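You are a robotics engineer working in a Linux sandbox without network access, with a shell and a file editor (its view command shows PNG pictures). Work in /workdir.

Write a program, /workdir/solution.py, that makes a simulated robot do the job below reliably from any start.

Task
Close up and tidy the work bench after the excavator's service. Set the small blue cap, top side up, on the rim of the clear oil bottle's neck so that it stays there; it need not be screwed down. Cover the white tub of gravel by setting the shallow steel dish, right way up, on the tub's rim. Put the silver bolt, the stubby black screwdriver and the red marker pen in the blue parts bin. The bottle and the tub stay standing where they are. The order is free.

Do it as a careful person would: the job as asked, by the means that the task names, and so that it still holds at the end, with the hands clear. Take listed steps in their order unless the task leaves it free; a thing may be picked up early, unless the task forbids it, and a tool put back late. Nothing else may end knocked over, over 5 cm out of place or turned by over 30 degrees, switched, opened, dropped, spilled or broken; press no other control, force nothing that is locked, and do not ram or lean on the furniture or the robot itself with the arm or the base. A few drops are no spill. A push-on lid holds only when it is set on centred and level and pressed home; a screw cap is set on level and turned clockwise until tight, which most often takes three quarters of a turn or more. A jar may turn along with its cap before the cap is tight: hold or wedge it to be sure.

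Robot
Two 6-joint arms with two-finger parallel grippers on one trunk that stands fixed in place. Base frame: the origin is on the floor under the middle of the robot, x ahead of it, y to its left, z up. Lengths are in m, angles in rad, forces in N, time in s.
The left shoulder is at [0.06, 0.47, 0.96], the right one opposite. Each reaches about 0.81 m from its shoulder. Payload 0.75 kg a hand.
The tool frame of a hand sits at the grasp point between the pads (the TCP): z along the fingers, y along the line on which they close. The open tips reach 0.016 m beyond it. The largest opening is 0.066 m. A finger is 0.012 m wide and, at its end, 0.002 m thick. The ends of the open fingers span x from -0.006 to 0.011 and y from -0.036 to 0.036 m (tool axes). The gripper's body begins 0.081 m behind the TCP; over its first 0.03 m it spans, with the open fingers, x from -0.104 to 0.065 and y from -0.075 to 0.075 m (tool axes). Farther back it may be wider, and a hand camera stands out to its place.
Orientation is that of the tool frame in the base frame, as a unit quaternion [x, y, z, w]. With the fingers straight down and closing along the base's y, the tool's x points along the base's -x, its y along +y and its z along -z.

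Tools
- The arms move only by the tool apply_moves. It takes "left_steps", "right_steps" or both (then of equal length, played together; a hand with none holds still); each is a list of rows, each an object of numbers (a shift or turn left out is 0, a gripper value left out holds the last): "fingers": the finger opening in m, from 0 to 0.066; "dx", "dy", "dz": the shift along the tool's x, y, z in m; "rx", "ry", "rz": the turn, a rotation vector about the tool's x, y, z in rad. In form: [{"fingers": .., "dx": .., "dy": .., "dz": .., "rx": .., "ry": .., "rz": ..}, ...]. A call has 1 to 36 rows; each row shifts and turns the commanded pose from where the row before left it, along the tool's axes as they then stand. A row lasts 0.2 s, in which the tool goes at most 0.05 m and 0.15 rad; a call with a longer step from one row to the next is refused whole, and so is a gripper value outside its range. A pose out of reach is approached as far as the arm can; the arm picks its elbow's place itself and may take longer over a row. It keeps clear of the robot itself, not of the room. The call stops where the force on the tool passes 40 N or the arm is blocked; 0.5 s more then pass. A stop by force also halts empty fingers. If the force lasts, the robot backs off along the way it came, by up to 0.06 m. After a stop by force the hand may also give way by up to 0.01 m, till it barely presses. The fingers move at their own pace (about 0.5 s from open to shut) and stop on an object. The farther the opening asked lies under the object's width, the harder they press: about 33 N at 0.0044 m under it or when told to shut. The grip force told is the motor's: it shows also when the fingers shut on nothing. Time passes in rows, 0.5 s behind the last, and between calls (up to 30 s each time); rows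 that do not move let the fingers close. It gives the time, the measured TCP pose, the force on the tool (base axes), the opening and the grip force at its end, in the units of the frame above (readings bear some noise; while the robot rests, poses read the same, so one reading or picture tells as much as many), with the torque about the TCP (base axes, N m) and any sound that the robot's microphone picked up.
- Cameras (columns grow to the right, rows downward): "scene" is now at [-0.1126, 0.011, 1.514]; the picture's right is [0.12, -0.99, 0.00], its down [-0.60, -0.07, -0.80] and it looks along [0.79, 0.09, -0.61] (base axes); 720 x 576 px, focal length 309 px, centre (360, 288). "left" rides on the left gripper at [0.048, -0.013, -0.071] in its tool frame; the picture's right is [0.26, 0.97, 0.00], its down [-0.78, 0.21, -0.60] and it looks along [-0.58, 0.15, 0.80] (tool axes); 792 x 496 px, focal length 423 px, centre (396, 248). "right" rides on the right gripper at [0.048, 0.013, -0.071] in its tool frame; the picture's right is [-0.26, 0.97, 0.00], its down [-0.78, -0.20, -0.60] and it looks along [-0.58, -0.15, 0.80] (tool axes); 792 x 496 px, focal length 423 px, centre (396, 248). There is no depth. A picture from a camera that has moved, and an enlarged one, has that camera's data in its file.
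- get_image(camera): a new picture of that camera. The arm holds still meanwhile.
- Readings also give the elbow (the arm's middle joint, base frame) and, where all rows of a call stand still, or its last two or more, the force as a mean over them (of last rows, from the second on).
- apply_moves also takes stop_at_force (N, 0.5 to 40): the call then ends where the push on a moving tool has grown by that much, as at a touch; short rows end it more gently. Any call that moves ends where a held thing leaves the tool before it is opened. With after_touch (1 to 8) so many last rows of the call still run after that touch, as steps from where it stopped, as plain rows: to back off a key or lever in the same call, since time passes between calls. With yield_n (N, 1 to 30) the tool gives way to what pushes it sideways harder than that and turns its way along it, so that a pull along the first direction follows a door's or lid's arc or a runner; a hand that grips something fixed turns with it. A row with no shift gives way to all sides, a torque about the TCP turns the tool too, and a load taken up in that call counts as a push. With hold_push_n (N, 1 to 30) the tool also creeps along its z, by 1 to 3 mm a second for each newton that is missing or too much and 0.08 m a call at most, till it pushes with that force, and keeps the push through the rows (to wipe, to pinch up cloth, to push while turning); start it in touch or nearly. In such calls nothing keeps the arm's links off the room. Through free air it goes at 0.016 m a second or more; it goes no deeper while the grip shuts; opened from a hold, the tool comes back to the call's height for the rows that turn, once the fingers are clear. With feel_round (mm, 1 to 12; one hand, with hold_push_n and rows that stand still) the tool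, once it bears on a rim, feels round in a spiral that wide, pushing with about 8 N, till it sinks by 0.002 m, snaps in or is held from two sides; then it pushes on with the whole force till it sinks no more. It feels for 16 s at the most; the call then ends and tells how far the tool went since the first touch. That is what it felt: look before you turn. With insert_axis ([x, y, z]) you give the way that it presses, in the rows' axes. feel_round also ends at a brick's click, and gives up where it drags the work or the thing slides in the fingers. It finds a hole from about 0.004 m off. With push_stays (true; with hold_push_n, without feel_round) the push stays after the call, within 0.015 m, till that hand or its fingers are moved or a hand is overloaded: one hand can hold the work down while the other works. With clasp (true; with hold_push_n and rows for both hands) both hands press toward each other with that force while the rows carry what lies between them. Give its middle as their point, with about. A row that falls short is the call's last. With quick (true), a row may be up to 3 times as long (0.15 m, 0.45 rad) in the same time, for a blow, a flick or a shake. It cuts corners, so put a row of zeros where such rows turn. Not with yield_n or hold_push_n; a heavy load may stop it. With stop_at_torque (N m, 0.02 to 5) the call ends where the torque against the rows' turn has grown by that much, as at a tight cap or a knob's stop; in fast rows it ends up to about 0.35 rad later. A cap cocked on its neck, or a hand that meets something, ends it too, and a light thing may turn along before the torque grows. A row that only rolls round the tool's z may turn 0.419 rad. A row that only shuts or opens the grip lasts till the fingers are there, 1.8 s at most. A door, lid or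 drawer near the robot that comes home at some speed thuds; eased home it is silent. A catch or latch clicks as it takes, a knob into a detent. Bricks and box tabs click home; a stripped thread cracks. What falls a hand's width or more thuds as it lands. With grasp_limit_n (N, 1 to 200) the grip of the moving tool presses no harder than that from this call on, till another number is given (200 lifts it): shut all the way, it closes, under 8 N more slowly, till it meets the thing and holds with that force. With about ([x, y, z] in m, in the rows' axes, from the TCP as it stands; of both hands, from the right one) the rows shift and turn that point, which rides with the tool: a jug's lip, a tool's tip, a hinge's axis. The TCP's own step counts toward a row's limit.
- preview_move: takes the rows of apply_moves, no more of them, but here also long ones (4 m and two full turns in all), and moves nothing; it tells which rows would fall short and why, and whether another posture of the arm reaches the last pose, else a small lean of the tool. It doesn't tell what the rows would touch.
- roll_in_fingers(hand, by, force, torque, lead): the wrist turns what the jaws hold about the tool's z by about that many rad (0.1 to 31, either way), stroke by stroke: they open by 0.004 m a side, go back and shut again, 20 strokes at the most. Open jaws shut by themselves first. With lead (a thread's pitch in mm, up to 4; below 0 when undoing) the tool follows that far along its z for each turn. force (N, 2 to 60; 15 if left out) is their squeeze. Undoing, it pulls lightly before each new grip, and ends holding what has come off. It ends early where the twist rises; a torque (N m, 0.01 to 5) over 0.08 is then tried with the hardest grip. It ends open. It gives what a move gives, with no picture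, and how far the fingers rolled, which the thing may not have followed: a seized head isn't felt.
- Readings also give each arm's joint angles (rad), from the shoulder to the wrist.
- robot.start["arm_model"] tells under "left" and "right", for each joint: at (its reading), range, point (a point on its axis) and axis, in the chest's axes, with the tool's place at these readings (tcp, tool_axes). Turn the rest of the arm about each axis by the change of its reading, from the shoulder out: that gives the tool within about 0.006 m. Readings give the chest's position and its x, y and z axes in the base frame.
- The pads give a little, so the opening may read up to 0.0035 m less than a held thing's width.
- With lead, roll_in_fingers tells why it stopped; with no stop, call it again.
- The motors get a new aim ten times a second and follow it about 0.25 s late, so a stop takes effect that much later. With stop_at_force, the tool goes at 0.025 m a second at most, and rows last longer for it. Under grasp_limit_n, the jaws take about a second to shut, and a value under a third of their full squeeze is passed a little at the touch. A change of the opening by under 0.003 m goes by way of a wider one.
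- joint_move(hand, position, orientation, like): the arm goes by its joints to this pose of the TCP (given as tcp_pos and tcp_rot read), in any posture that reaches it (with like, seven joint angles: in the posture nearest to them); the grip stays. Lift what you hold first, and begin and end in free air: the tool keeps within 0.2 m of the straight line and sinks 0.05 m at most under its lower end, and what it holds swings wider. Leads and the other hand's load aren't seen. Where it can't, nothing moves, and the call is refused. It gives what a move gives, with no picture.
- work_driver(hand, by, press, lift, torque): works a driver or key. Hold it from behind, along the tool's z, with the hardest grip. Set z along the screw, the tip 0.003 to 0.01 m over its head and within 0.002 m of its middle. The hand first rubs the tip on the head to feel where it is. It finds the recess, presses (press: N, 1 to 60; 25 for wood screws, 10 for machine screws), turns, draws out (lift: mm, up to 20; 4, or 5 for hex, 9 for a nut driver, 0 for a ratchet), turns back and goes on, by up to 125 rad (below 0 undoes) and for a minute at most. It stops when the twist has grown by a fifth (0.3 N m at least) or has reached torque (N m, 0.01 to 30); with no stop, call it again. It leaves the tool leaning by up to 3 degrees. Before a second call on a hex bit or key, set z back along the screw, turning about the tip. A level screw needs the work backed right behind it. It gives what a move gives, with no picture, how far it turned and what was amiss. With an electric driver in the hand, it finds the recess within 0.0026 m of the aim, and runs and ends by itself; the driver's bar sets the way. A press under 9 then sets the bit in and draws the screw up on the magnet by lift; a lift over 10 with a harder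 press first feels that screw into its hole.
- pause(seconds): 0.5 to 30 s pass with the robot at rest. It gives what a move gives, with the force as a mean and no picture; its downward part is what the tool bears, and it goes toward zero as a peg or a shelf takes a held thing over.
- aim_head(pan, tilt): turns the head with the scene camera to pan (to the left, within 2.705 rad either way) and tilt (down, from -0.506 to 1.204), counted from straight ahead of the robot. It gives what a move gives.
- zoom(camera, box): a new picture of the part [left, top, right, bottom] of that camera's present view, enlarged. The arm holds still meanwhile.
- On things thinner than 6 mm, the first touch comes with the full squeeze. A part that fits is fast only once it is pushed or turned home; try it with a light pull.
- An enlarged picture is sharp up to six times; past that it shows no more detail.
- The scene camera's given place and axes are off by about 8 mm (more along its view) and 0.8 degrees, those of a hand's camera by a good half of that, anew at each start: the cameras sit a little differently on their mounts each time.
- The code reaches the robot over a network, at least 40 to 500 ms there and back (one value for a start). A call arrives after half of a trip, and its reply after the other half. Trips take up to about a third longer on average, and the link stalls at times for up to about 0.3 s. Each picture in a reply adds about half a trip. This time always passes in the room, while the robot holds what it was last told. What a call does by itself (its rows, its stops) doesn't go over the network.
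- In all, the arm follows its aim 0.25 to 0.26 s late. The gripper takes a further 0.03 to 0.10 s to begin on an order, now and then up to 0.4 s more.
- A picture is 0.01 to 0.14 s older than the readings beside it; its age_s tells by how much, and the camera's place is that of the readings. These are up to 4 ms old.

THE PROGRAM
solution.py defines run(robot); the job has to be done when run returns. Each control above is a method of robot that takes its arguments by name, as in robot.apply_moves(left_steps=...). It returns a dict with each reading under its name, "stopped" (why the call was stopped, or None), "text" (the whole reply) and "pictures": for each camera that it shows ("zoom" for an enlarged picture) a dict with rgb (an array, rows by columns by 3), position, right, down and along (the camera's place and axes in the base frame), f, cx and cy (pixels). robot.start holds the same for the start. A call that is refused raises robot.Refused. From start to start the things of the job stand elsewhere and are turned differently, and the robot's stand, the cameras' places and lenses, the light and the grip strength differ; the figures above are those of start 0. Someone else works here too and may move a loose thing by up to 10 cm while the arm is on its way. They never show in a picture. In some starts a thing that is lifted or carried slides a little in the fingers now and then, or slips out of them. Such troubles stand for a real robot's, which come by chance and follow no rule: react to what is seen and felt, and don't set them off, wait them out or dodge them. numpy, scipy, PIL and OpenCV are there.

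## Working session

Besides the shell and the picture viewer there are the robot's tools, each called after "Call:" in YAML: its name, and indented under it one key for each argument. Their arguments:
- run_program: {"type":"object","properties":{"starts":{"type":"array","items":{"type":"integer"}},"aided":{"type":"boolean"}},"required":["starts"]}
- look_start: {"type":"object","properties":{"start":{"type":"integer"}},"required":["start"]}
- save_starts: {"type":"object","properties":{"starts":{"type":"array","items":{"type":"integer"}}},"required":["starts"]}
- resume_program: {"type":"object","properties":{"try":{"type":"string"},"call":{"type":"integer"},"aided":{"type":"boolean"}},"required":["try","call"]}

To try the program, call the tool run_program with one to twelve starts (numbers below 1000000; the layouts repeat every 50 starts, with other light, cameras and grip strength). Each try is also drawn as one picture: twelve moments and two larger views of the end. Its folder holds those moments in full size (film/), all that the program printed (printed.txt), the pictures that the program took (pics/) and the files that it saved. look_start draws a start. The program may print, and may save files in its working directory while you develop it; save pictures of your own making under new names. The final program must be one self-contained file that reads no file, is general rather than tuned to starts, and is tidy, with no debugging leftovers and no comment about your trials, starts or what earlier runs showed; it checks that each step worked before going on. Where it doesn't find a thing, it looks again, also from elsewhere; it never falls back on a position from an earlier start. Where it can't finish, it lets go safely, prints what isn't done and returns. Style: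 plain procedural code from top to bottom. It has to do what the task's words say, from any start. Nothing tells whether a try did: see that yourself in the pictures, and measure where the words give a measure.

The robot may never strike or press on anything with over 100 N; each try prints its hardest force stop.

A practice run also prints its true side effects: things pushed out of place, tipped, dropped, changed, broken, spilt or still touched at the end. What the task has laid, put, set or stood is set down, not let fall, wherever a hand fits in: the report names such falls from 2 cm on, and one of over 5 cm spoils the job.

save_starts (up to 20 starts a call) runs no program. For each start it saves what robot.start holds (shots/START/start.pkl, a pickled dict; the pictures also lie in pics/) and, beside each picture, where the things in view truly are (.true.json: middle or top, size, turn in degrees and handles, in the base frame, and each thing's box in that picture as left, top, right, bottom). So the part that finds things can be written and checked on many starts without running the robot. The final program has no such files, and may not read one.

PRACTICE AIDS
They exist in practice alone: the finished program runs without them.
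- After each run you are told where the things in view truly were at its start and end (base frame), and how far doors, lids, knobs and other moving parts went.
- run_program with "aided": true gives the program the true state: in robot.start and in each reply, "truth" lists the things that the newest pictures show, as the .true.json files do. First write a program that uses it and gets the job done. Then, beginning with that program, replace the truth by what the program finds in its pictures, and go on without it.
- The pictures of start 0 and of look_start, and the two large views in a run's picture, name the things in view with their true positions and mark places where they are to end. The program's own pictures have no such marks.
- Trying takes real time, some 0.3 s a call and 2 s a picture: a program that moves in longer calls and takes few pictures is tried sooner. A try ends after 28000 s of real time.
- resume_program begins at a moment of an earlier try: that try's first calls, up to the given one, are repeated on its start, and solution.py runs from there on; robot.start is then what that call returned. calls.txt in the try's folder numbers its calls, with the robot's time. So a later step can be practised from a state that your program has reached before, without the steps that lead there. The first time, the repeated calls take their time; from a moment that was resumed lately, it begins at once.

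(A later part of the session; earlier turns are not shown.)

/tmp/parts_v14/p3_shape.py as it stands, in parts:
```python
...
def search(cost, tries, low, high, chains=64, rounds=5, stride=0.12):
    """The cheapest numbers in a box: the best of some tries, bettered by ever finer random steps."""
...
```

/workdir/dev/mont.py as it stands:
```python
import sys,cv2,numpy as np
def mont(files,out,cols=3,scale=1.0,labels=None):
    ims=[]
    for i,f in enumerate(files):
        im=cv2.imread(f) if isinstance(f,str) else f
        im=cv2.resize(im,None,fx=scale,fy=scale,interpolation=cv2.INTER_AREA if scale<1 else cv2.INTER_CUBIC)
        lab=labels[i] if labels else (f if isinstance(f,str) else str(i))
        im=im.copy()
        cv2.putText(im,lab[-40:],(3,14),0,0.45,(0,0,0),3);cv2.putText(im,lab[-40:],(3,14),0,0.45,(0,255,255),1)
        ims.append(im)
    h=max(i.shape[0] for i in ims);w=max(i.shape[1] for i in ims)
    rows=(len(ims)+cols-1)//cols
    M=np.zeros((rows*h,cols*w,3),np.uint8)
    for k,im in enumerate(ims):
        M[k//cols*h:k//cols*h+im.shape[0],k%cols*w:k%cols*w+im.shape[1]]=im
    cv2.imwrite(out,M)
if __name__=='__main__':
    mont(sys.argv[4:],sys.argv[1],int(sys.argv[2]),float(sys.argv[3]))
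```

Call:
run_program:
  starts: [500,501,502,503,504,505,506,507,513,517,535,299]

```text
start 500: the program ran to its end; ended at 441 s after 309 calls; force stops 0; side effects: none; picture: runs/046_start500/film.png
truly, at the start (base frame, m): lid middle [0.54, -0.4, 0.908], turned -90.0 degrees; bottle of hydraulic oil middle [0.448, -0.296, 0.994], turned 173.0 degrees; steel parts dish middle [0.652, 0.054, 0.921], turned -89.0 degrees; tub of model gravel middle [0.409, -0.094, 0.943], turned -33.0 degrees; marker pen middle [0.444, 0.399, 0.909], turned 176.0 degrees; parts bin middle [0.457, 0.252, 0.962], turned 91.0 degrees; stubby screwdriver middle [0.472, 0.115, 0.916], turned -47.0 degrees; bolt middle [0.413, 0.034, 0.909], turned 6.0 degrees; kitchen scale tare button middle [0.634, 0.455, 0.919], slid to -0.0 (shut 0.0, open 0.002)
truly, at the end (base frame, m): lid middle [0.449, -0.296, 1.086], turned -121.0 degrees; bottle of hydraulic oil middle [0.449, -0.296, 0.994], turned 173.0 degrees; steel parts dish middle [0.413, -0.099, 0.996], turned -108.0 degrees; tub of model gravel middle [0.409, -0.094, 0.943], turned -33.0 degrees; marker pen middle [0.498, 0.258, 0.913], turned -125.0 degrees; parts bin middle [0.457, 0.252, 0.962], turned 91.0 degrees; stubby screwdriver middle [0.439, 0.238, 0.92], turned -81.0 degrees; bolt middle [0.524, 0.237, 0.912], turned 69.0 degrees
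truly, parts that move: kitchen scale tare button slides from 0 (shut) to 2 (open) mm: -0 at the start, -0 to -0 on the way, -0 at the end; left bench drawer slides from 0 (shut) to 340 (open) mm: 0 at the start, 0 to 0 on the way, 0 at the end; charger start key slides from 0 (shut) to 2 (open) mm: -0 at the start, -0 to -0 on the way, -0 at the end; right bench drawer slides from 0 (shut) to 340 (open) mm: 0 at the start, 0 to 0 on the way, 0 at the end; oil flow dial turns from -120 (shut) to 120 (open) degrees: 0 at the start, 0 to 0 on the way, 0 at the end; transmitter power switch slides from -12 (shut) to 0 (open) mm: -0 at the start, -0 to -0 on the way, -0 at the end; right stick sideways turns from 0 (shut) to 25 (open) degrees: -0 at the start, -0 to -0 on the way, -0 at the end; right stick turns from 0 (shut) to 25 (open) degrees: 0 at the start, 0 to 0 on the way, 0 at the end
All done.

start 501: the program ran to its end; ended at 372 s after 285 calls; force stops 0; side effects: none; picture: runs/046_start501/film.png
truly, at the start (base frame, m): lid middle [0.49, -0.45, 0.908], turned -90.0 degrees; bottle of hydraulic oil middle [0.603, -0.368, 0.994], turned 33.0 degrees; steel parts dish middle [0.581, 0.005, 0.921], turned 115.0 degrees; tub of model gravel middle [0.408, -0.178, 0.943], turned -103.0 degrees; marker pen middle [0.365, 0.429, 0.909], turned -33.0 degrees; parts bin middle [0.434, 0.236, 0.962], turned 77.0 degrees; stubby screwdriver middle [0.339, 0.068, 0.916], turned -106.0 degrees; bolt middle [0.415, -0.063, 0.909], turned -122.0 degrees; kitchen scale tare button middle [0.584, 0.405, 0.919], slid to -0.0 (shut 0.0, open 0.002); kitchen scale middle [0.67, 0.46, 0.909], turned -90.0 degrees
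truly, at the end (base frame, m): lid middle [0.603, -0.368, 1.086], turned -82.0 degrees; bottle of hydraulic oil middle [0.603, -0.368, 0.994], turned 33.0 degrees; steel parts dish middle [0.404, -0.173, 0.996], turned 32.0 degrees; tub of model gravel middle [0.408, -0.178, 0.943], turned -103.0 degrees; marker pen middle [0.443, 0.236, 0.913], turned 97.0 degrees; parts bin middle [0.44, 0.238, 0.962], turned 77.0 degrees; stubby screwdriver middle [0.486, 0.226, 0.92], turned -103.0 degrees; bolt middle [0.38, 0.269, 0.91], turned 96.0 degrees; kitchen scale tare button middle [0.584, 0.405, 0.919], slid to -0.0 (shut 0.0, open 0.002)
truly, parts that move: kitchen scale tare button slides from 0 (shut) to 2 (open) mm: -0 at the start, -0 to -0 on the way, -0 at the end; left bench drawer slides from 0 (shut) to 340 (open) mm: 0 at the start, 0 to 0 on the way, 0 at the end; charger start key slides from 0 (shut) to 2 (open) mm: -0 at the start, -0 to -0 on the way, -0 at the end; right bench drawer slides from 0 (shut) to 340 (open) mm: 0 at the start, 0 to 0 on the way, 0 at the end; oil flow dial turns from -120 (shut) to 120 (open) degrees: 0 at the start, 0 to 0 on the way, 0 at the end; transmitter power switch slides from -12 (shut) to 0 (open) mm: -0 at the start, -0 to -0 on the way, -0 at the end; right stick sideways turns from 0 (shut) to 25 (open) degrees: -0 at the start, -0 to -0 on the way, -0 at the end; right stick turns from 0 (shut) to 25 (open) degrees: 0 at the start, 0 to 0 on the way, 0 at the end
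All done.

start 502: the program ran to its end; ended at 512 s after 325 calls; force stops 0; side effects: marker pen was let fall 2 cm into its place; picture: runs/046_start502/film.png
truly, at the start (base frame, m): lid middle [0.54, -0.5, 0.908], turned -90.0 degrees; bottle of hydraulic oil middle [0.405, -0.352, 0.994], turned -82.0 degrees; steel parts dish middle [0.62, -0.04, 0.921], turned -90.0 degrees; tub of model gravel middle [0.515, -0.214, 0.943], turned 100.0 degrees; marker pen middle [0.381, 0.328, 0.909], turned -110.0 degrees; parts bin middle [0.67, 0.18, 0.962], turned -5.0 degrees; stubby screwdriver middle [0.423, 0.043, 0.916], turned 178.0 degrees; bolt middle [0.401, -0.139, 0.909], turned 128.0 degrees; kitchen scale tare button middle [0.634, 0.355, 0.919], slid to -0.0 (shut 0.0, open 0.002)
truly, at the end (base frame, m): lid middle [0.405, -0.352, 1.086], turned -60.0 degrees; bottle of hydraulic oil middle [0.405, -0.352, 0.994], turned -82.0 degrees; steel parts dish middle [0.516, -0.213, 0.996], turned -96.0 degrees; tub of model gravel middle [0.515, -0.214, 0.943], turned 99.0 degrees; marker pen middle [0.638, 0.192, 0.914], turned 14.0 degrees; parts bin middle [0.637, 0.182, 0.962], turned -4.0 degrees; stubby screwdriver middle [0.646, 0.157, 0.92], turned 177.0 degrees; bolt middle [0.657, 0.088, 0.912], turned 166.0 degrees
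truly, parts that move: kitchen scale tare button slides from 0 (shut) to 2 (open) mm: -0 at the start, -0 to -0 on the way, -0 at the end; left bench drawer slides from 0 (shut) to 340 (open) mm: 0 at the start, 0 to 0 on the way, 0 at the end; right bench drawer slides from 0 (shut) to 340 (open) mm: 0 at the start, 0 to 0 on the way, 0 at the end; right stick sideways turns from 0 (shut) to 25 (open) degrees: -0 at the start, -0 to -0 on the way, -0 at the end; oil flow dial turns from -120 (shut) to 120 (open) degrees: 0 at the start, 0 to 0 on the way, 0 at the end; transmitter power switch slides from -12 (shut) to 0 (open) mm: -0 at the start, -0 to -0 on the way, -0 at the end; degreaser spray trigger turns from 0 (shut) to 20 (open) degrees: -0 at the start, -0 to -0 on the way, -0 at the end; charger start key slides from 0 (shut) to 2 (open) mm: -0 at the start, -0 to -0 on the way, -0 at the end
Starting over: the screwdriver is not where it was.
All done.

start 503: the program ran to its end; ended at 445 s after 309 calls; force stops 0; side effects: none; picture: runs/046_start503/film.png
truly, at the start (base frame, m): lid middle [0.44, -0.4, 0.908], turned -90.0 degrees; bottle of hydraulic oil middle [0.532, -0.3, 0.994], turned 35.0 degrees; steel parts dish middle [0.52, 0.06, 0.921], turned -90.0 degrees; tub of model gravel middle [0.493, -0.106, 0.943], turned -25.0 degrees; marker pen middle [0.428, 0.427, 0.909], turned -103.0 degrees; parts bin middle [0.388, 0.248, 0.962], turned 94.0 degrees; stubby screwdriver middle [0.365, 0.046, 0.916], turned 59.0 degrees; bolt middle [0.304, -0.029, 0.909], turned 178.0 degrees; kitchen scale tare button middle [0.534, 0.455, 0.919], slid to -0.0 (shut 0.0, open 0.002); kitchen scale middle [0.62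, 0.51, 0.909], turned -90.0 degrees; left bench drawer middle [0.418, 0.315, 0.789], slid to 0.0 (shut 0.0, open 0.34); right bench drawer middle [0.418, -0.27, 0.789], slid to 0.0 (shut 0.0, open 0.34)
truly, at the end (base frame, m): lid middle [0.532, -0.3, 1.086], turned -80.0 degrees; bottle of hydraulic oil middle [0.532, -0.3, 0.994], turned 35.0 degrees; steel parts dish middle [0.493, -0.107, 0.996], turned -80.0 degrees; tub of model gravel middle [0.493, -0.106, 0.943], turned -25.0 degrees; marker pen middle [0.37, 0.248, 0.913], turned 129.0 degrees; parts bin middle [0.388, 0.248, 0.962], turned 94.0 degrees; stubby screwdriver middle [0.429, 0.247, 0.92], turned -77.0 degrees; bolt middle [0.306, 0.243, 0.911], turned -53.0 degrees; kitchen scale tare button middle [0.534, 0.455, 0.919], slid to -0.0 (shut 0.0, open 0.002); kitchen scale middle [0.62, 0.51, 0.909], turned -90.0 degrees
truly, parts that move: kitchen scale tare button slides from 0 (shut) to 2 (open) mm: -0 at the start, -0 to -0 on the way, -0 at the end; left bench drawer slides from 0 (shut) to 340 (open) mm: 0 at the start, 0 to 0 on the way, 0 at the end; right bench drawer slides from 0 (shut) to 340 (open) mm: 0 at the start, 0 to 0 on the way, 0 at the end; charger start key slides from 0 (shut) to 2 (open) mm: -0 at the start, -0 to -0 on the way, -0 at the end; oil flow dial turns from -120 (shut) to 120 (open) degrees: 0 at the start, 0 to 0 on the way, 0 at the end; transmitter power switch slides from -12 (shut) to 0 (open) mm: -0 at the start, -0 to -0 on the way, -0 at the end; right stick turns from 0 (shut) to 25 (open) degrees: 0 at the start, 0 to 0 on the way, 0 at the end; left stick turns from 0 (shut) to 25 (open) degrees: 0 at the start, 0 to 0 on the way, 0 at the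 end
All done.

start 504: the program ran to its end; ended at 433 s after 313 calls; force stops 0; side effects: none; picture: runs/046_start504/film.png
truly, at the start (base frame, m): lid middle [0.49, -0.35, 0.908], turned -90.0 degrees; bottle of hydraulic oil middle [0.335, -0.176, 0.994], turned 46.0 degrees; steel parts dish middle [0.57, 0.11, 0.921], turned -90.0 degrees; tub of model gravel middle [0.503, -0.077, 0.943], turned 114.0 degrees; marker pen middle [0.433, 0.487, 0.909], turned 151.0 degrees; parts bin middle [0.438, 0.299, 0.962], turned -85.0 degrees; stubby screwdriver middle [0.35, 0.151, 0.916], turned 76.0 degrees; bolt middle [0.356, 0.021, 0.909], turned -88.0 degrees; kitchen scale tare button middle [0.584, 0.505, 0.919], slid to -0.0 (shut 0.0, open 0.002); left bench drawer middle [0.468, 0.365, 0.789], slid to 0.0 (shut 0.0, open 0.34)
truly, at the end (base frame, m): lid middle [0.335, -0.176, 1.086], turned -57.0 degrees; bottle of hydraulic oil middle [0.335, -0.176, 0.994], turned 46.0 degrees; steel parts dish middle [0.5, -0.073, 0.996], turned -162.0 degrees; tub of model gravel middle [0.503, -0.078, 0.943], turned 114.0 degrees; marker pen middle [0.476, 0.299, 0.913], turned -52.0 degrees; parts bin middle [0.438, 0.299, 0.962], turned -85.0 degrees; stubby screwdriver middle [0.409, 0.298, 0.92], turned 103.0 degrees; left bench drawer middle [0.468, 0.365, 0.789], slid to 0.0 (shut 0.0, open 0.34)
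truly, parts that move: kitchen scale tare button slides from 0 (shut) to 2 (open) mm: -0 at the start, -0 to -0 on the way, -0 at the end; left bench drawer slides from 0 (shut) to 340 (open) mm: 0 at the start, 0 to 0 on the way, 0 at the end; charger start key slides from 0 (shut) to 2 (open) mm: -0 at the start, -0 to -0 on the way, -0 at the end; oil flow dial turns from -120 (shut) to 120 (open) degrees: 0 at the start, 0 to 0 on the way, 0 at the end; transmitter power switch slides from -12 (shut) to 0 (open) mm: -0 at the start, -0 to -0 on the way, -0 at the end; right stick turns from 0 (shut) to 25 (open) degrees: 0 at the start, 0 to 0 on the way, 0 at the end; right bench drawer slides from 0 (shut) to 340 (open) mm: 0 at the start, 0 to 0 on the way, 0 at the end; right stick sideways turns from 0 (shut) to 25 (open) degrees: -0 at the start, -0 to -0 on the way, -0 at the end
Starting over: the marker is not where it was.
All done.

start 505: the program ran to its end; ended at 485 s after 302 calls; force stops 0; side effects: none; picture: runs/046_start505/film.png
truly, at the start (base frame, m): lid middle [0.54, -0.45, 0.908], turned -90.0 degrees; bottle of hydraulic oil middle [0.42, -0.379, 0.994], turned 154.0 degrees; steel parts dish middle [0.62, 0.01, 0.921], turned -90.0 degrees; tub of model gravel middle [0.58, -0.171, 0.943], turned -50.0 degrees; marker pen middle [0.416, 0.358, 0.909], turned -174.0 degrees; parts bin middle [0.576, 0.228, 0.962], turned -87.0 degrees; stubby screwdriver middle [0.474, 0.091, 0.916], turned -165.0 degrees; bolt middle [0.467, -0.014, 0.909], turned -100.0 degrees; kitchen scale tare button middle [0.634, 0.405, 0.919], slid to -0.0 (shut 0.0, open 0.002)
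truly, at the end (base frame, m): lid middle [0.42, -0.379, 1.086], turned -144.0 degrees; bottle of hydraulic oil middle [0.42, -0.379, 0.994], turned 154.0 degrees; steel parts dish middle [0.576, -0.174, 0.996], turned -89.0 degrees; tub of model gravel middle [0.581, -0.171, 0.943], turned -49.0 degrees; marker pen middle [0.564, 0.225, 0.913], turned 125.0 degrees; parts bin middle [0.574, 0.227, 0.962], turned -87.0 degrees; stubby screwdriver middle [0.522, 0.238, 0.92], turned 104.0 degrees; bolt middle [0.604, 0.257, 0.913], turned 69.0 degrees; kitchen scale tare button middle [0.634, 0.405, 0.919], slid to -0.0 (shut 0.0, open 0.002)
truly, parts that move: kitchen scale tare button slides from 0 (shut) to 2 (open) mm: -0 at the start, -0 to -0 on the way, -0 at the end; left bench drawer slides from 0 (shut) to 340 (open) mm: 0 at the start, 0 to 0 on the way, 0 at the end; charger start key slides from 0 (shut) to 2 (open) mm: -0 at the start, -0 to -0 on the way, -0 at the end; right bench drawer slides from 0 (shut) to 340 (open) mm: 0 at the start, 0 to 0 on the way, 0 at the end; oil flow dial turns from -120 (shut) to 120 (open) degrees: 0 at the start, 0 to 0 on the way, 0 at the end; right stick turns from 0 (shut) to 25 (open) degrees: 0 at the start, 0 to 0 on the way, 0 at the end; right stick sideways turns from 0 (shut) to 25 (open) degrees: -0 at the start, -0 to -0 on the way, -0 at the end; left stick sideways turns from 0 (shut) to 25 (open) degrees: -0 at the start, -0 to -0 on the way, -0 at the end
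All done.

start 506: the program ran to its end; ended at 414 s after 314 calls; force stops 0; side effects: none; picture: runs/046_start506/film.png
truly, at the start (base frame, m): lid middle [0.49, -0.4, 0.908], turned -90.0 degrees; bottle of hydraulic oil middle [0.44, -0.235, 0.994], turned -74.0 degrees; steel parts dish middle [0.559, 0.066, 0.921], turned -72.0 degrees; tub of model gravel middle [0.49, -0.1, 0.943], turned -90.0 degrees; marker pen middle [0.399, 0.557, 0.909], turned -24.0 degrees; parts bin middle [0.427, 0.358, 0.962], turned -164.0 degrees; stubby screwdriver middle [0.393, 0.015, 0.916], turned 103.0 degrees; bolt middle [0.321, 0.032, 0.909], turned -97.0 degrees; left bench drawer middle [0.468, 0.315, 0.789], slid to 0.0 (shut 0.0, open 0.34); kitchen scale middle [0.67, 0.51, 0.909], turned -90.0 degrees
truly, at the end (base frame, m): lid middle [0.442, -0.232, 1.086], turned -65.0 degrees; bottle of hydraulic oil middle [0.442, -0.232, 0.994], turned -74.0 degrees; steel parts dish middle [0.489, -0.094, 0.996], turned -140.0 degrees; tub of model gravel middle [0.49, -0.1, 0.943], turned -90.0 degrees; parts bin middle [0.427, 0.358, 0.962], turned -164.0 degrees
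truly, parts that move: left bench drawer slides from 0 (shut) to 340 (open) mm: 0 at the start, 0 to 0 on the way, 0 at the end; kitchen scale tare button slides from 0 (shut) to 2 (open) mm: -0 at the start, -0 to -0 on the way, -0 at the end; charger start key slides from 0 (shut) to 2 (open) mm: -0 at the start, -0 to -0 on the way, -0 at the end; right bench drawer slides from 0 (shut) to 340 (open) mm: 0 at the start, 0 to 0 on the way, 0 at the end; oil flow dial turns from -120 (shut) to 120 (open) degrees: 0 at the start, 0 to 0 on the way, 0 at the end; transmitter power switch slides from -12 (shut) to 0 (open) mm: -0 at the start, -0 to -0 on the way, -0 at the end; right stick turns from 0 (shut) to 25 (open) degrees: 0 at the start, 0 to 0 on the way, 0 at the end; right stick sideways turns from 0 (shut) to 25 (open) degrees: -0 at the start, -0 to -0 on the way, -0 at the end
All done.

start 507: the program ran to its end; ended at 429 s after 301 calls; force stops 0; side effects: none; picture: runs/046_start507/film.png
truly, at the start (base frame, m): lid middle [0.44, -0.4, 0.908], turned -90.0 degrees; bottle of hydraulic oil middle [0.38, -0.22, 0.994], turned 8.0 degrees; steel parts dish middle [0.51, 0.06, 0.921], turned -90.0 degrees; tub of model gravel middle [0.493, -0.089, 0.943], turned -4.0 degrees; marker pen middle [0.418, 0.507, 0.909], turned -143.0 degrees; parts bin middle [0.435, 0.292, 0.962], turned -88.0 degrees; stubby screwdriver middle [0.29, 0.123, 0.916], turned 110.0 degrees; bolt middle [0.331, -0.051, 0.909], turned -138.0 degrees; kitchen scale tare button middle [0.534, 0.455, 0.919], slid to -0.0 (shut 0.0, open 0.002); kitchen scale middle [0.62, 0.51, 0.909], turned -90.0 degrees; left bench drawer middle [0.418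, 0.315, 0.789], slid to 0.0 (shut 0.0, open 0.34); right bench drawer middle [0.418, -0.27, 0.789], slid to 0.0 (shut 0.0, open 0.34)
truly, at the end (base frame, m): lid middle [0.381, -0.219, 1.086], turned -63.0 degrees; bottle of hydraulic oil middle [0.381, -0.219, 0.994], turned 8.0 degrees; steel parts dish middle [0.492, -0.083, 0.996], turned -159.0 degrees; tub of model gravel middle [0.493, -0.089, 0.943], turned -4.0 degrees; marker pen middle [0.416, 0.288, 0.913], turned -124.0 degrees; parts bin middle [0.435, 0.292, 0.962], turned -88.0 degrees; stubby screwdriver middle [0.465, 0.288, 0.92], turned 82.0 degrees; kitchen scale middle [0.62, 0.51, 0.909], turned -90.0 degrees; left bench drawer middle [0.418, 0.315, 0.789], slid to 0.0 (shut 0.0, open 0.34)
truly, parts that move: kitchen scale tare button slides from 0 (shut) to 2 (open) mm: -0 at the start, -0 to -0 on the way, -0 at the end; left bench drawer slides from 0 (shut) to 340 (open) mm: 0 at the start, 0 to 0 on the way, 0 at the end; right bench drawer slides from 0 (shut) to 340 (open) mm: 0 at the start, 0 to 0 on the way, 0 at the end; charger start key slides from 0 (shut) to 2 (open) mm: -0 at the start, -0 to -0 on the way, -0 at the end; oil flow dial turns from -120 (shut) to 120 (open) degrees: 0 at the start, 0 to 0 on the way, 0 at the end; transmitter power switch slides from -12 (shut) to 0 (open) mm: -0 at the start, -0 to -0 on the way, -0 at the end; right stick turns from 0 (shut) to 25 (open) degrees: 0 at the start, 0 to 0 on the way, 0 at the end; left stick turns from 0 (shut) to 25 (open) degrees: 0 at the start, 0 to 0 on the way, 0 at the end
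Starting over: the bolt has slipped out of the fingers.
All done.

start 513: the program ran to its end; ended at 643 s after 366 calls; force stops 0; side effects: none; picture: runs/046_start513/film.png
truly, at the start (base frame, m): lid middle [0.49, -0.4, 0.908], turned -90.0 degrees; bottle of hydraulic oil middle [0.517, -0.156, 0.994], turned -40.0 degrees; steel parts dish middle [0.59, 0.053, 0.921], turned -89.0 degrees; tub of model gravel middle [0.358, -0.128, 0.943], turned 129.0 degrees; marker pen middle [0.521, 0.376, 0.909], turned 21.0 degrees; parts bin middle [0.525, 0.235, 0.962], turned -87.0 degrees; stubby screwdriver middle [0.432, 0.066, 0.916], turned -2.0 degrees; bolt middle [0.341, 0.103, 0.909], turned 98.0 degrees; kitchen scale tare button middle [0.584, 0.455, 0.919], slid to -0.0 (shut 0.0, open 0.002); left bench drawer middle [0.468, 0.315, 0.789], slid to 0.0 (shut 0.0, open 0.34); kitchen scale middle [0.67, 0.51, 0.909], turned -90.0 degrees
truly, at the end (base frame, m): lid middle [0.517, -0.156, 1.086], turned -66.0 degrees; bottle of hydraulic oil middle [0.517, -0.156, 0.994], turned -40.0 degrees; steel parts dish middle [0.358, -0.127, 0.996], turned -139.0 degrees; tub of model gravel middle [0.358, -0.128, 0.943], turned 129.0 degrees; marker pen middle [0.528, 0.231, 0.913], turned 133.0 degrees; parts bin middle [0.525, 0.235, 0.962], turned -87.0 degrees; stubby screwdriver middle [0.468, 0.229, 0.92], turned 110.0 degrees; bolt middle [0.561, 0.265, 0.912], turned -87.0 degrees
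truly, parts that move: kitchen scale tare button slides from 0 (shut) to 2 (open) mm: -0 at the start, -0 to -0 on the way, -0 at the end; left bench drawer slides from 0 (shut) to 340 (open) mm: 0 at the start, 0 to 0 on the way, 0 at the end; charger start key slides from 0 (shut) to 2 (open) mm: -0 at the start, -0 to -0 on the way, -0 at the end; right bench drawer slides from 0 (shut) to 340 (open) mm: 0 at the start, 0 to 0 on the way, 0 at the end; oil flow dial turns from -120 (shut) to 120 (open) degrees: 0 at the start, 0 to 0 on the way, 0 at the end; transmitter power switch slides from -12 (shut) to 0 (open) mm: -0 at the start, -0 to -0 on the way, -0 at the end; right stick sideways turns from 0 (shut) to 25 (open) degrees: -0 at the start, -0 to -0 on the way, -0 at the end; right stick turns from 0 (shut) to 25 (open) degrees: 0 at the start, 0 to 0 on the way, 0 at the end
All done.

start 517: the program ran to its end; ended at 434 s after 326 calls; force stops 0; side effects: none; picture: runs/046_start517/film.png
truly, at the start (base frame, m): lid middle [0.54, -0.45, 0.908], turned -90.0 degrees; bottle of hydraulic oil middle [0.58, -0.314, 0.994], turned -116.0 degrees; steel parts dish middle [0.607, -0.01, 0.921], turned -79.0 degrees; tub of model gravel middle [0.533, -0.187, 0.943], turned 170.0 degrees; marker pen middle [0.412, 0.393, 0.909], turned 106.0 degrees; parts bin middle [0.626, 0.239, 0.962], turned -76.0 degrees; stubby screwdriver middle [0.381, 0.054, 0.916], turned -83.0 degrees; bolt middle [0.374, -0.138, 0.909], turned -102.0 degrees; kitchen scale tare button middle [0.634, 0.405, 0.919], slid to -0.0 (shut 0.0, open 0.002)
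truly, at the end (base frame, m): lid middle [0.58, -0.314, 1.086], turned -76.0 degrees; bottle of hydraulic oil middle [0.58, -0.314, 0.994], turned -115.0 degrees; steel parts dish middle [0.532, -0.188, 0.996], turned -72.0 degrees; tub of model gravel middle [0.534, -0.186, 0.943], turned 170.0 degrees; marker pen middle [0.598, 0.229, 0.912], turned -47.0 degrees; parts bin middle [0.626, 0.239, 0.962], turned -76.0 degrees; stubby screwdriver middle [0.678, 0.229, 0.92], turned -39.0 degrees; bolt middle [0.57, 0.173, 0.912], turned -8.0 degrees
truly, parts that move: kitchen scale tare button slides from 0 (shut) to 2 (open) mm: -0 at the start, -0 to -0 on the way, -0 at the end; left bench drawer slides from 0 (shut) to 340 (open) mm: 0 at the start, 0 to 0 on the way, 0 at the end; right bench drawer slides from 0 (shut) to 340 (open) mm: 0 at the start, 0 to 0 on the way, 0 at the end; oil flow dial turns from -120 (shut) to 120 (open) degrees: 0 at the start, 0 to 0 on the way, 0 at the end; right stick sideways turns from 0 (shut) to 25 (open) degrees: -0 at the start, -0 to -0 on the way, -0 at the end; right stick turns from 0 (shut) to 25 (open) degrees: 0 at the start, 0 to 0 on the way, 0 at the end; right track lever turns from 0 (shut) to 25 (open) degrees: 0 at the start, 0 to 0 on the way, 0 at the end; left stick sideways turns from 0 (shut) to 25 (open) degrees: -0 at the start, -0 to -0 on the way, -0 at the end
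Starting over: the marker is not where it was.
Starting over: the screwdriver needs another grip.
All done.

start 535: the program ran to its end; ended at 400 s after 278 calls; force stops 0; side effects: none; picture: runs/046_start535/film.png
truly, at the start (base frame, m): lid middle [0.49, -0.45, 0.908], turned -90.0 degrees; bottle of hydraulic oil middle [0.56, -0.308, 0.994], turned 166.0 degrees; steel parts dish middle [0.57, 0.01, 0.921], turned -90.0 degrees; tub of model gravel middle [0.535, -0.163, 0.943], turned -160.0 degrees; marker pen middle [0.51, 0.412, 0.909], turned 105.0 degrees; parts bin middle [0.425, 0.254, 0.962], turned 91.0 degrees; stubby screwdriver middle [0.424, 0.047, 0.916], turned 119.0 degrees; bolt middle [0.338, -0.07, 0.909], turned -30.0 degrees; kitchen scale tare button middle [0.584, 0.405, 0.919], slid to -0.0 (shut 0.0, open 0.002); right bench drawer middle [0.468, -0.32, 0.789], slid to 0.0 (shut 0.0, open 0.34); kitchen scale middle [0.67, 0.46, 0.909], turned -90.0 degrees
truly, at the end (base frame, m): lid middle [0.561, -0.309, 1.086], turned -74.0 degrees; bottle of hydraulic oil middle [0.561, -0.309, 0.994], turned 166.0 degrees; steel parts dish middle [0.536, -0.163, 0.996], turned -83.0 degrees; tub of model gravel middle [0.535, -0.163, 0.943], turned -160.0 degrees; marker pen middle [0.429, 0.255, 0.913], turned -56.0 degrees; parts bin middle [0.425, 0.254, 0.962], turned 91.0 degrees; stubby screwdriver middle [0.389, 0.249, 0.92], turned 92.0 degrees; bolt middle [0.476, 0.277, 0.913], turned 92.0 degrees; kitchen scale tare button middle [0.584, 0.405, 0.919], slid to -0.0 (shut 0.0, open 0.002)
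truly, parts that move: kitchen scale tare button slides from 0 (shut) to 2 (open) mm: -0 at the start, -0 to -0 on the way, -0 at the end; right bench drawer slides from 0 (shut) to 340 (open) mm: 0 at the start, 0 to 0 on the way, 0 at the end; left bench drawer slides from 0 (shut) to 340 (open) mm: 0 at the start, 0 to 0 on the way, 0 at the end; charger start key slides from 0 (shut) to 2 (open) mm: -0 at the start, -0 to -0 on the way, -0 at the end; oil flow dial turns from -120 (shut) to 120 (open) degrees: 0 at the start, 0 to 0 on the way, 0 at the end; transmitter power switch slides from -12 (shut) to 0 (open) mm: -0 at the start, -0 to -0 on the way, -0 at the end; right stick sideways turns from 0 (shut) to 25 (open) degrees: -0 at the start, -0 to -0 on the way, -0 at the end; right stick turns from 0 (shut) to 25 (open) degrees: 0 at the start, 0 to 0 on the way, 0 at the end
All done.

start 299: the program ran to its end; ended at 440 s after 312 calls; force stops 0; side effects: none; picture: runs/046_start299/film.png
truly, at the start (base frame, m): lid middle [0.49, -0.45, 0.908], turned -90.0 degrees; bottle of hydraulic oil middle [0.56, -0.312, 0.994], turned 121.0 degrees; steel parts dish middle [0.57, 0.01, 0.921], turned -90.0 degrees; tub of model gravel middle [0.551, -0.156, 0.943], turned -154.0 degrees; marker pen middle [0.378, 0.428, 0.909], turned -145.0 degrees; parts bin middle [0.51, 0.21, 0.962], turned -90.0 degrees; stubby screwdriver middle [0.393, 0.098, 0.916], turned -6.0 degrees; bolt middle [0.33, -0.093, 0.909], turned 109.0 degrees; kitchen scale tare button middle [0.584, 0.405, 0.919], slid to -0.0 (shut 0.0, open 0.002); kitchen scale middle [0.67, 0.46, 0.909], turned -90.0 degrees
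truly, at the end (base frame, m): lid middle [0.559, -0.314, 1.086], turned -76.0 degrees; bottle of hydraulic oil middle [0.559, -0.314, 0.994], turned 121.0 degrees; steel parts dish middle [0.548, -0.16, 0.996], turned -84.0 degrees; tub of model gravel middle [0.551, -0.156, 0.943], turned -154.0 degrees; marker pen middle [0.53, 0.209, 0.913], turned 120.0 degrees; parts bin middle [0.51, 0.21, 0.962], turned -90.0 degrees; stubby screwdriver middle [0.472, 0.212, 0.92], turned 98.0 degrees; bolt middle [0.445, 0.238, 0.912], turned -94.0 degrees; kitchen scale tare button middle [0.584, 0.405, 0.919], slid to -0.0 (shut 0.0, open 0.002)
truly, parts that move: kitchen scale tare button slides from 0 (shut) to 2 (open) mm: -0 at the start, -0 to -0 on the way, -0 at the end; left bench drawer slides from 0 (shut) to 340 (open) mm: 0 at the start, 0 to 0 on the way, 0 at the end; charger start key slides from 0 (shut) to 2 (open) mm: -0 at the start, -0 to -0 on the way, -0 at the end; right bench drawer slides from 0 (shut) to 340 (open) mm: 0 at the start, 0 to 0 on the way, 0 at the end; oil flow dial turns from -120 (shut) to 120 (open) degrees: 0 at the start, 0 to 0 on the way, 0 at the end; transmitter power switch slides from -12 (shut) to 0 (open) mm: -0 at the start, -0 to -0 on the way, -0 at the end; right stick sideways turns from 0 (shut) to 25 (open) degrees: -0 at the start, -0 to -0 on the way, -0 at the end; right track lever turns from 0 (shut) to 25 (open) degrees: 0 at the start, 0 to 0 on the way, 0 at the end
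All done.
```

```bash
cd /workdir && cat > dev/bins.py <<'E'
import sys,glob,os,re,cv2,numpy as np
sys.path.insert(0,'/workdir/dev')
from mont import mont
files=[];labs=[]
for d in sorted(glob.glob(f'/workdir/runs/{sys.argv[1]}_*')):
    fs=sorted(glob.glob(d+'/pics/*.png'),key=lambda f:int(os.path.basename(f).split('_')[0])); best=None
    for i,f in enumerate(fs):
        if re.search('left|right',os.path.basename(f)) and len(fs)>i+8 and all('zoom' in g for g in fs[i+1:i+9]):
            im=cv2.imread(f).astype(int)
            if (im[...,0]-im[...,2]>55).mean()>0.17: best=f
    files.append(best); labs.append(d.split('/')[-1]+' '+os.path.basename(best))
mont(files,f'/workdir/view/bins{sys.argv[1]}.png',4,0.45,labs)
E
python3 dev/bins.py 046; python3 dev/bins.py 044
```

```text
(no output)
```

View /workdir/view/bins046.png

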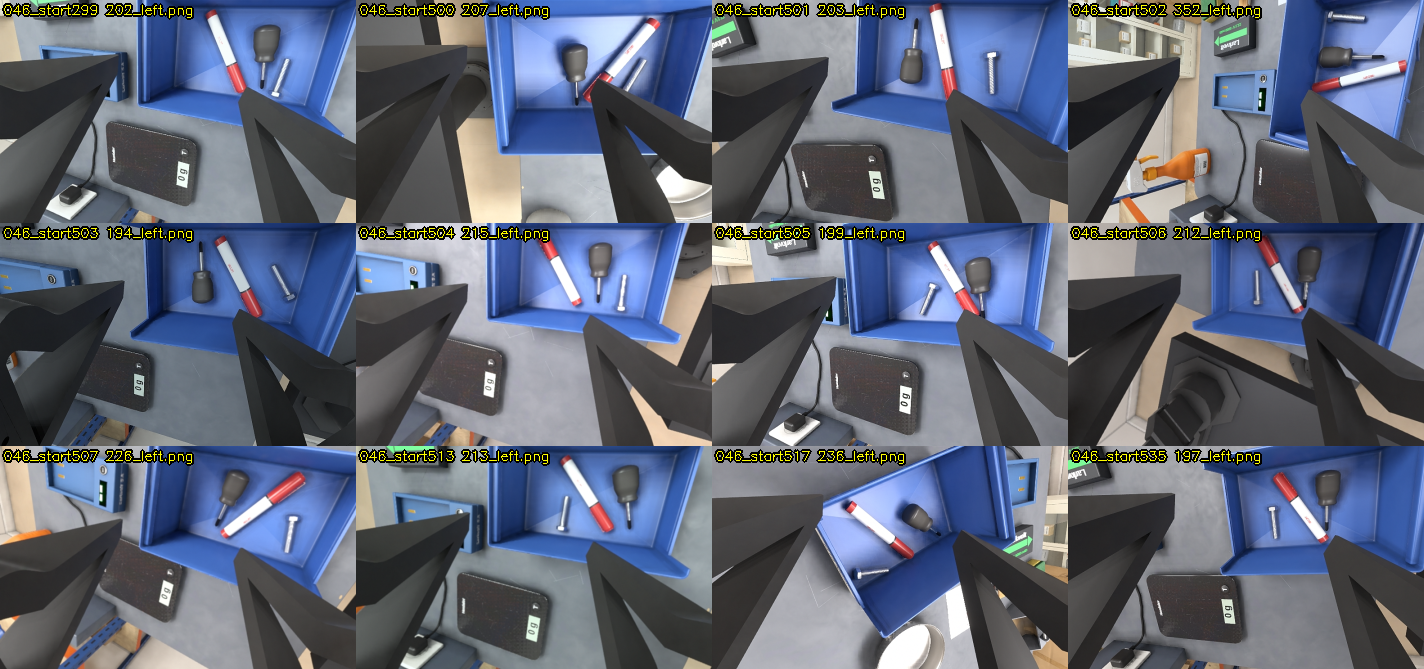

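View /workdir/view/bins044.png

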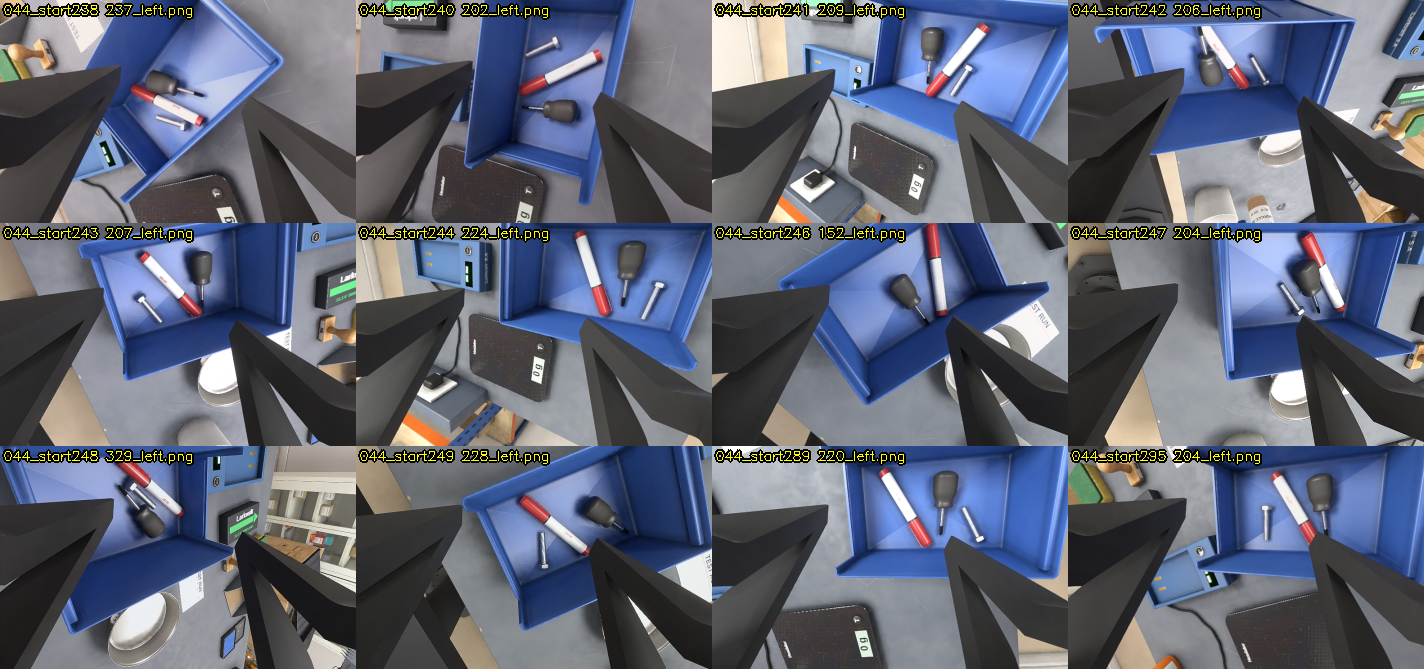

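```bash
cd /workdir && cmp solution.py runs/046_start299/solution.py && echo "same as tested" && python3 -m py_compile solution.py && grep -nE "open\(|truth|pickle|json|imwrite|imread|sleep|start[0-9]|TODO|debug" solution.py; grep -n "^import\|^from" solution.py
```

```text
same as tested
2:import itertools
3:from types import SimpleNamespace
5:import cv2
6:import numpy as np
7:from scipy.ndimage import gaussian_filter1d
8:from scipy.optimize import least_squares, minimize
9:from scipy.spatial.transform import Rotation
```

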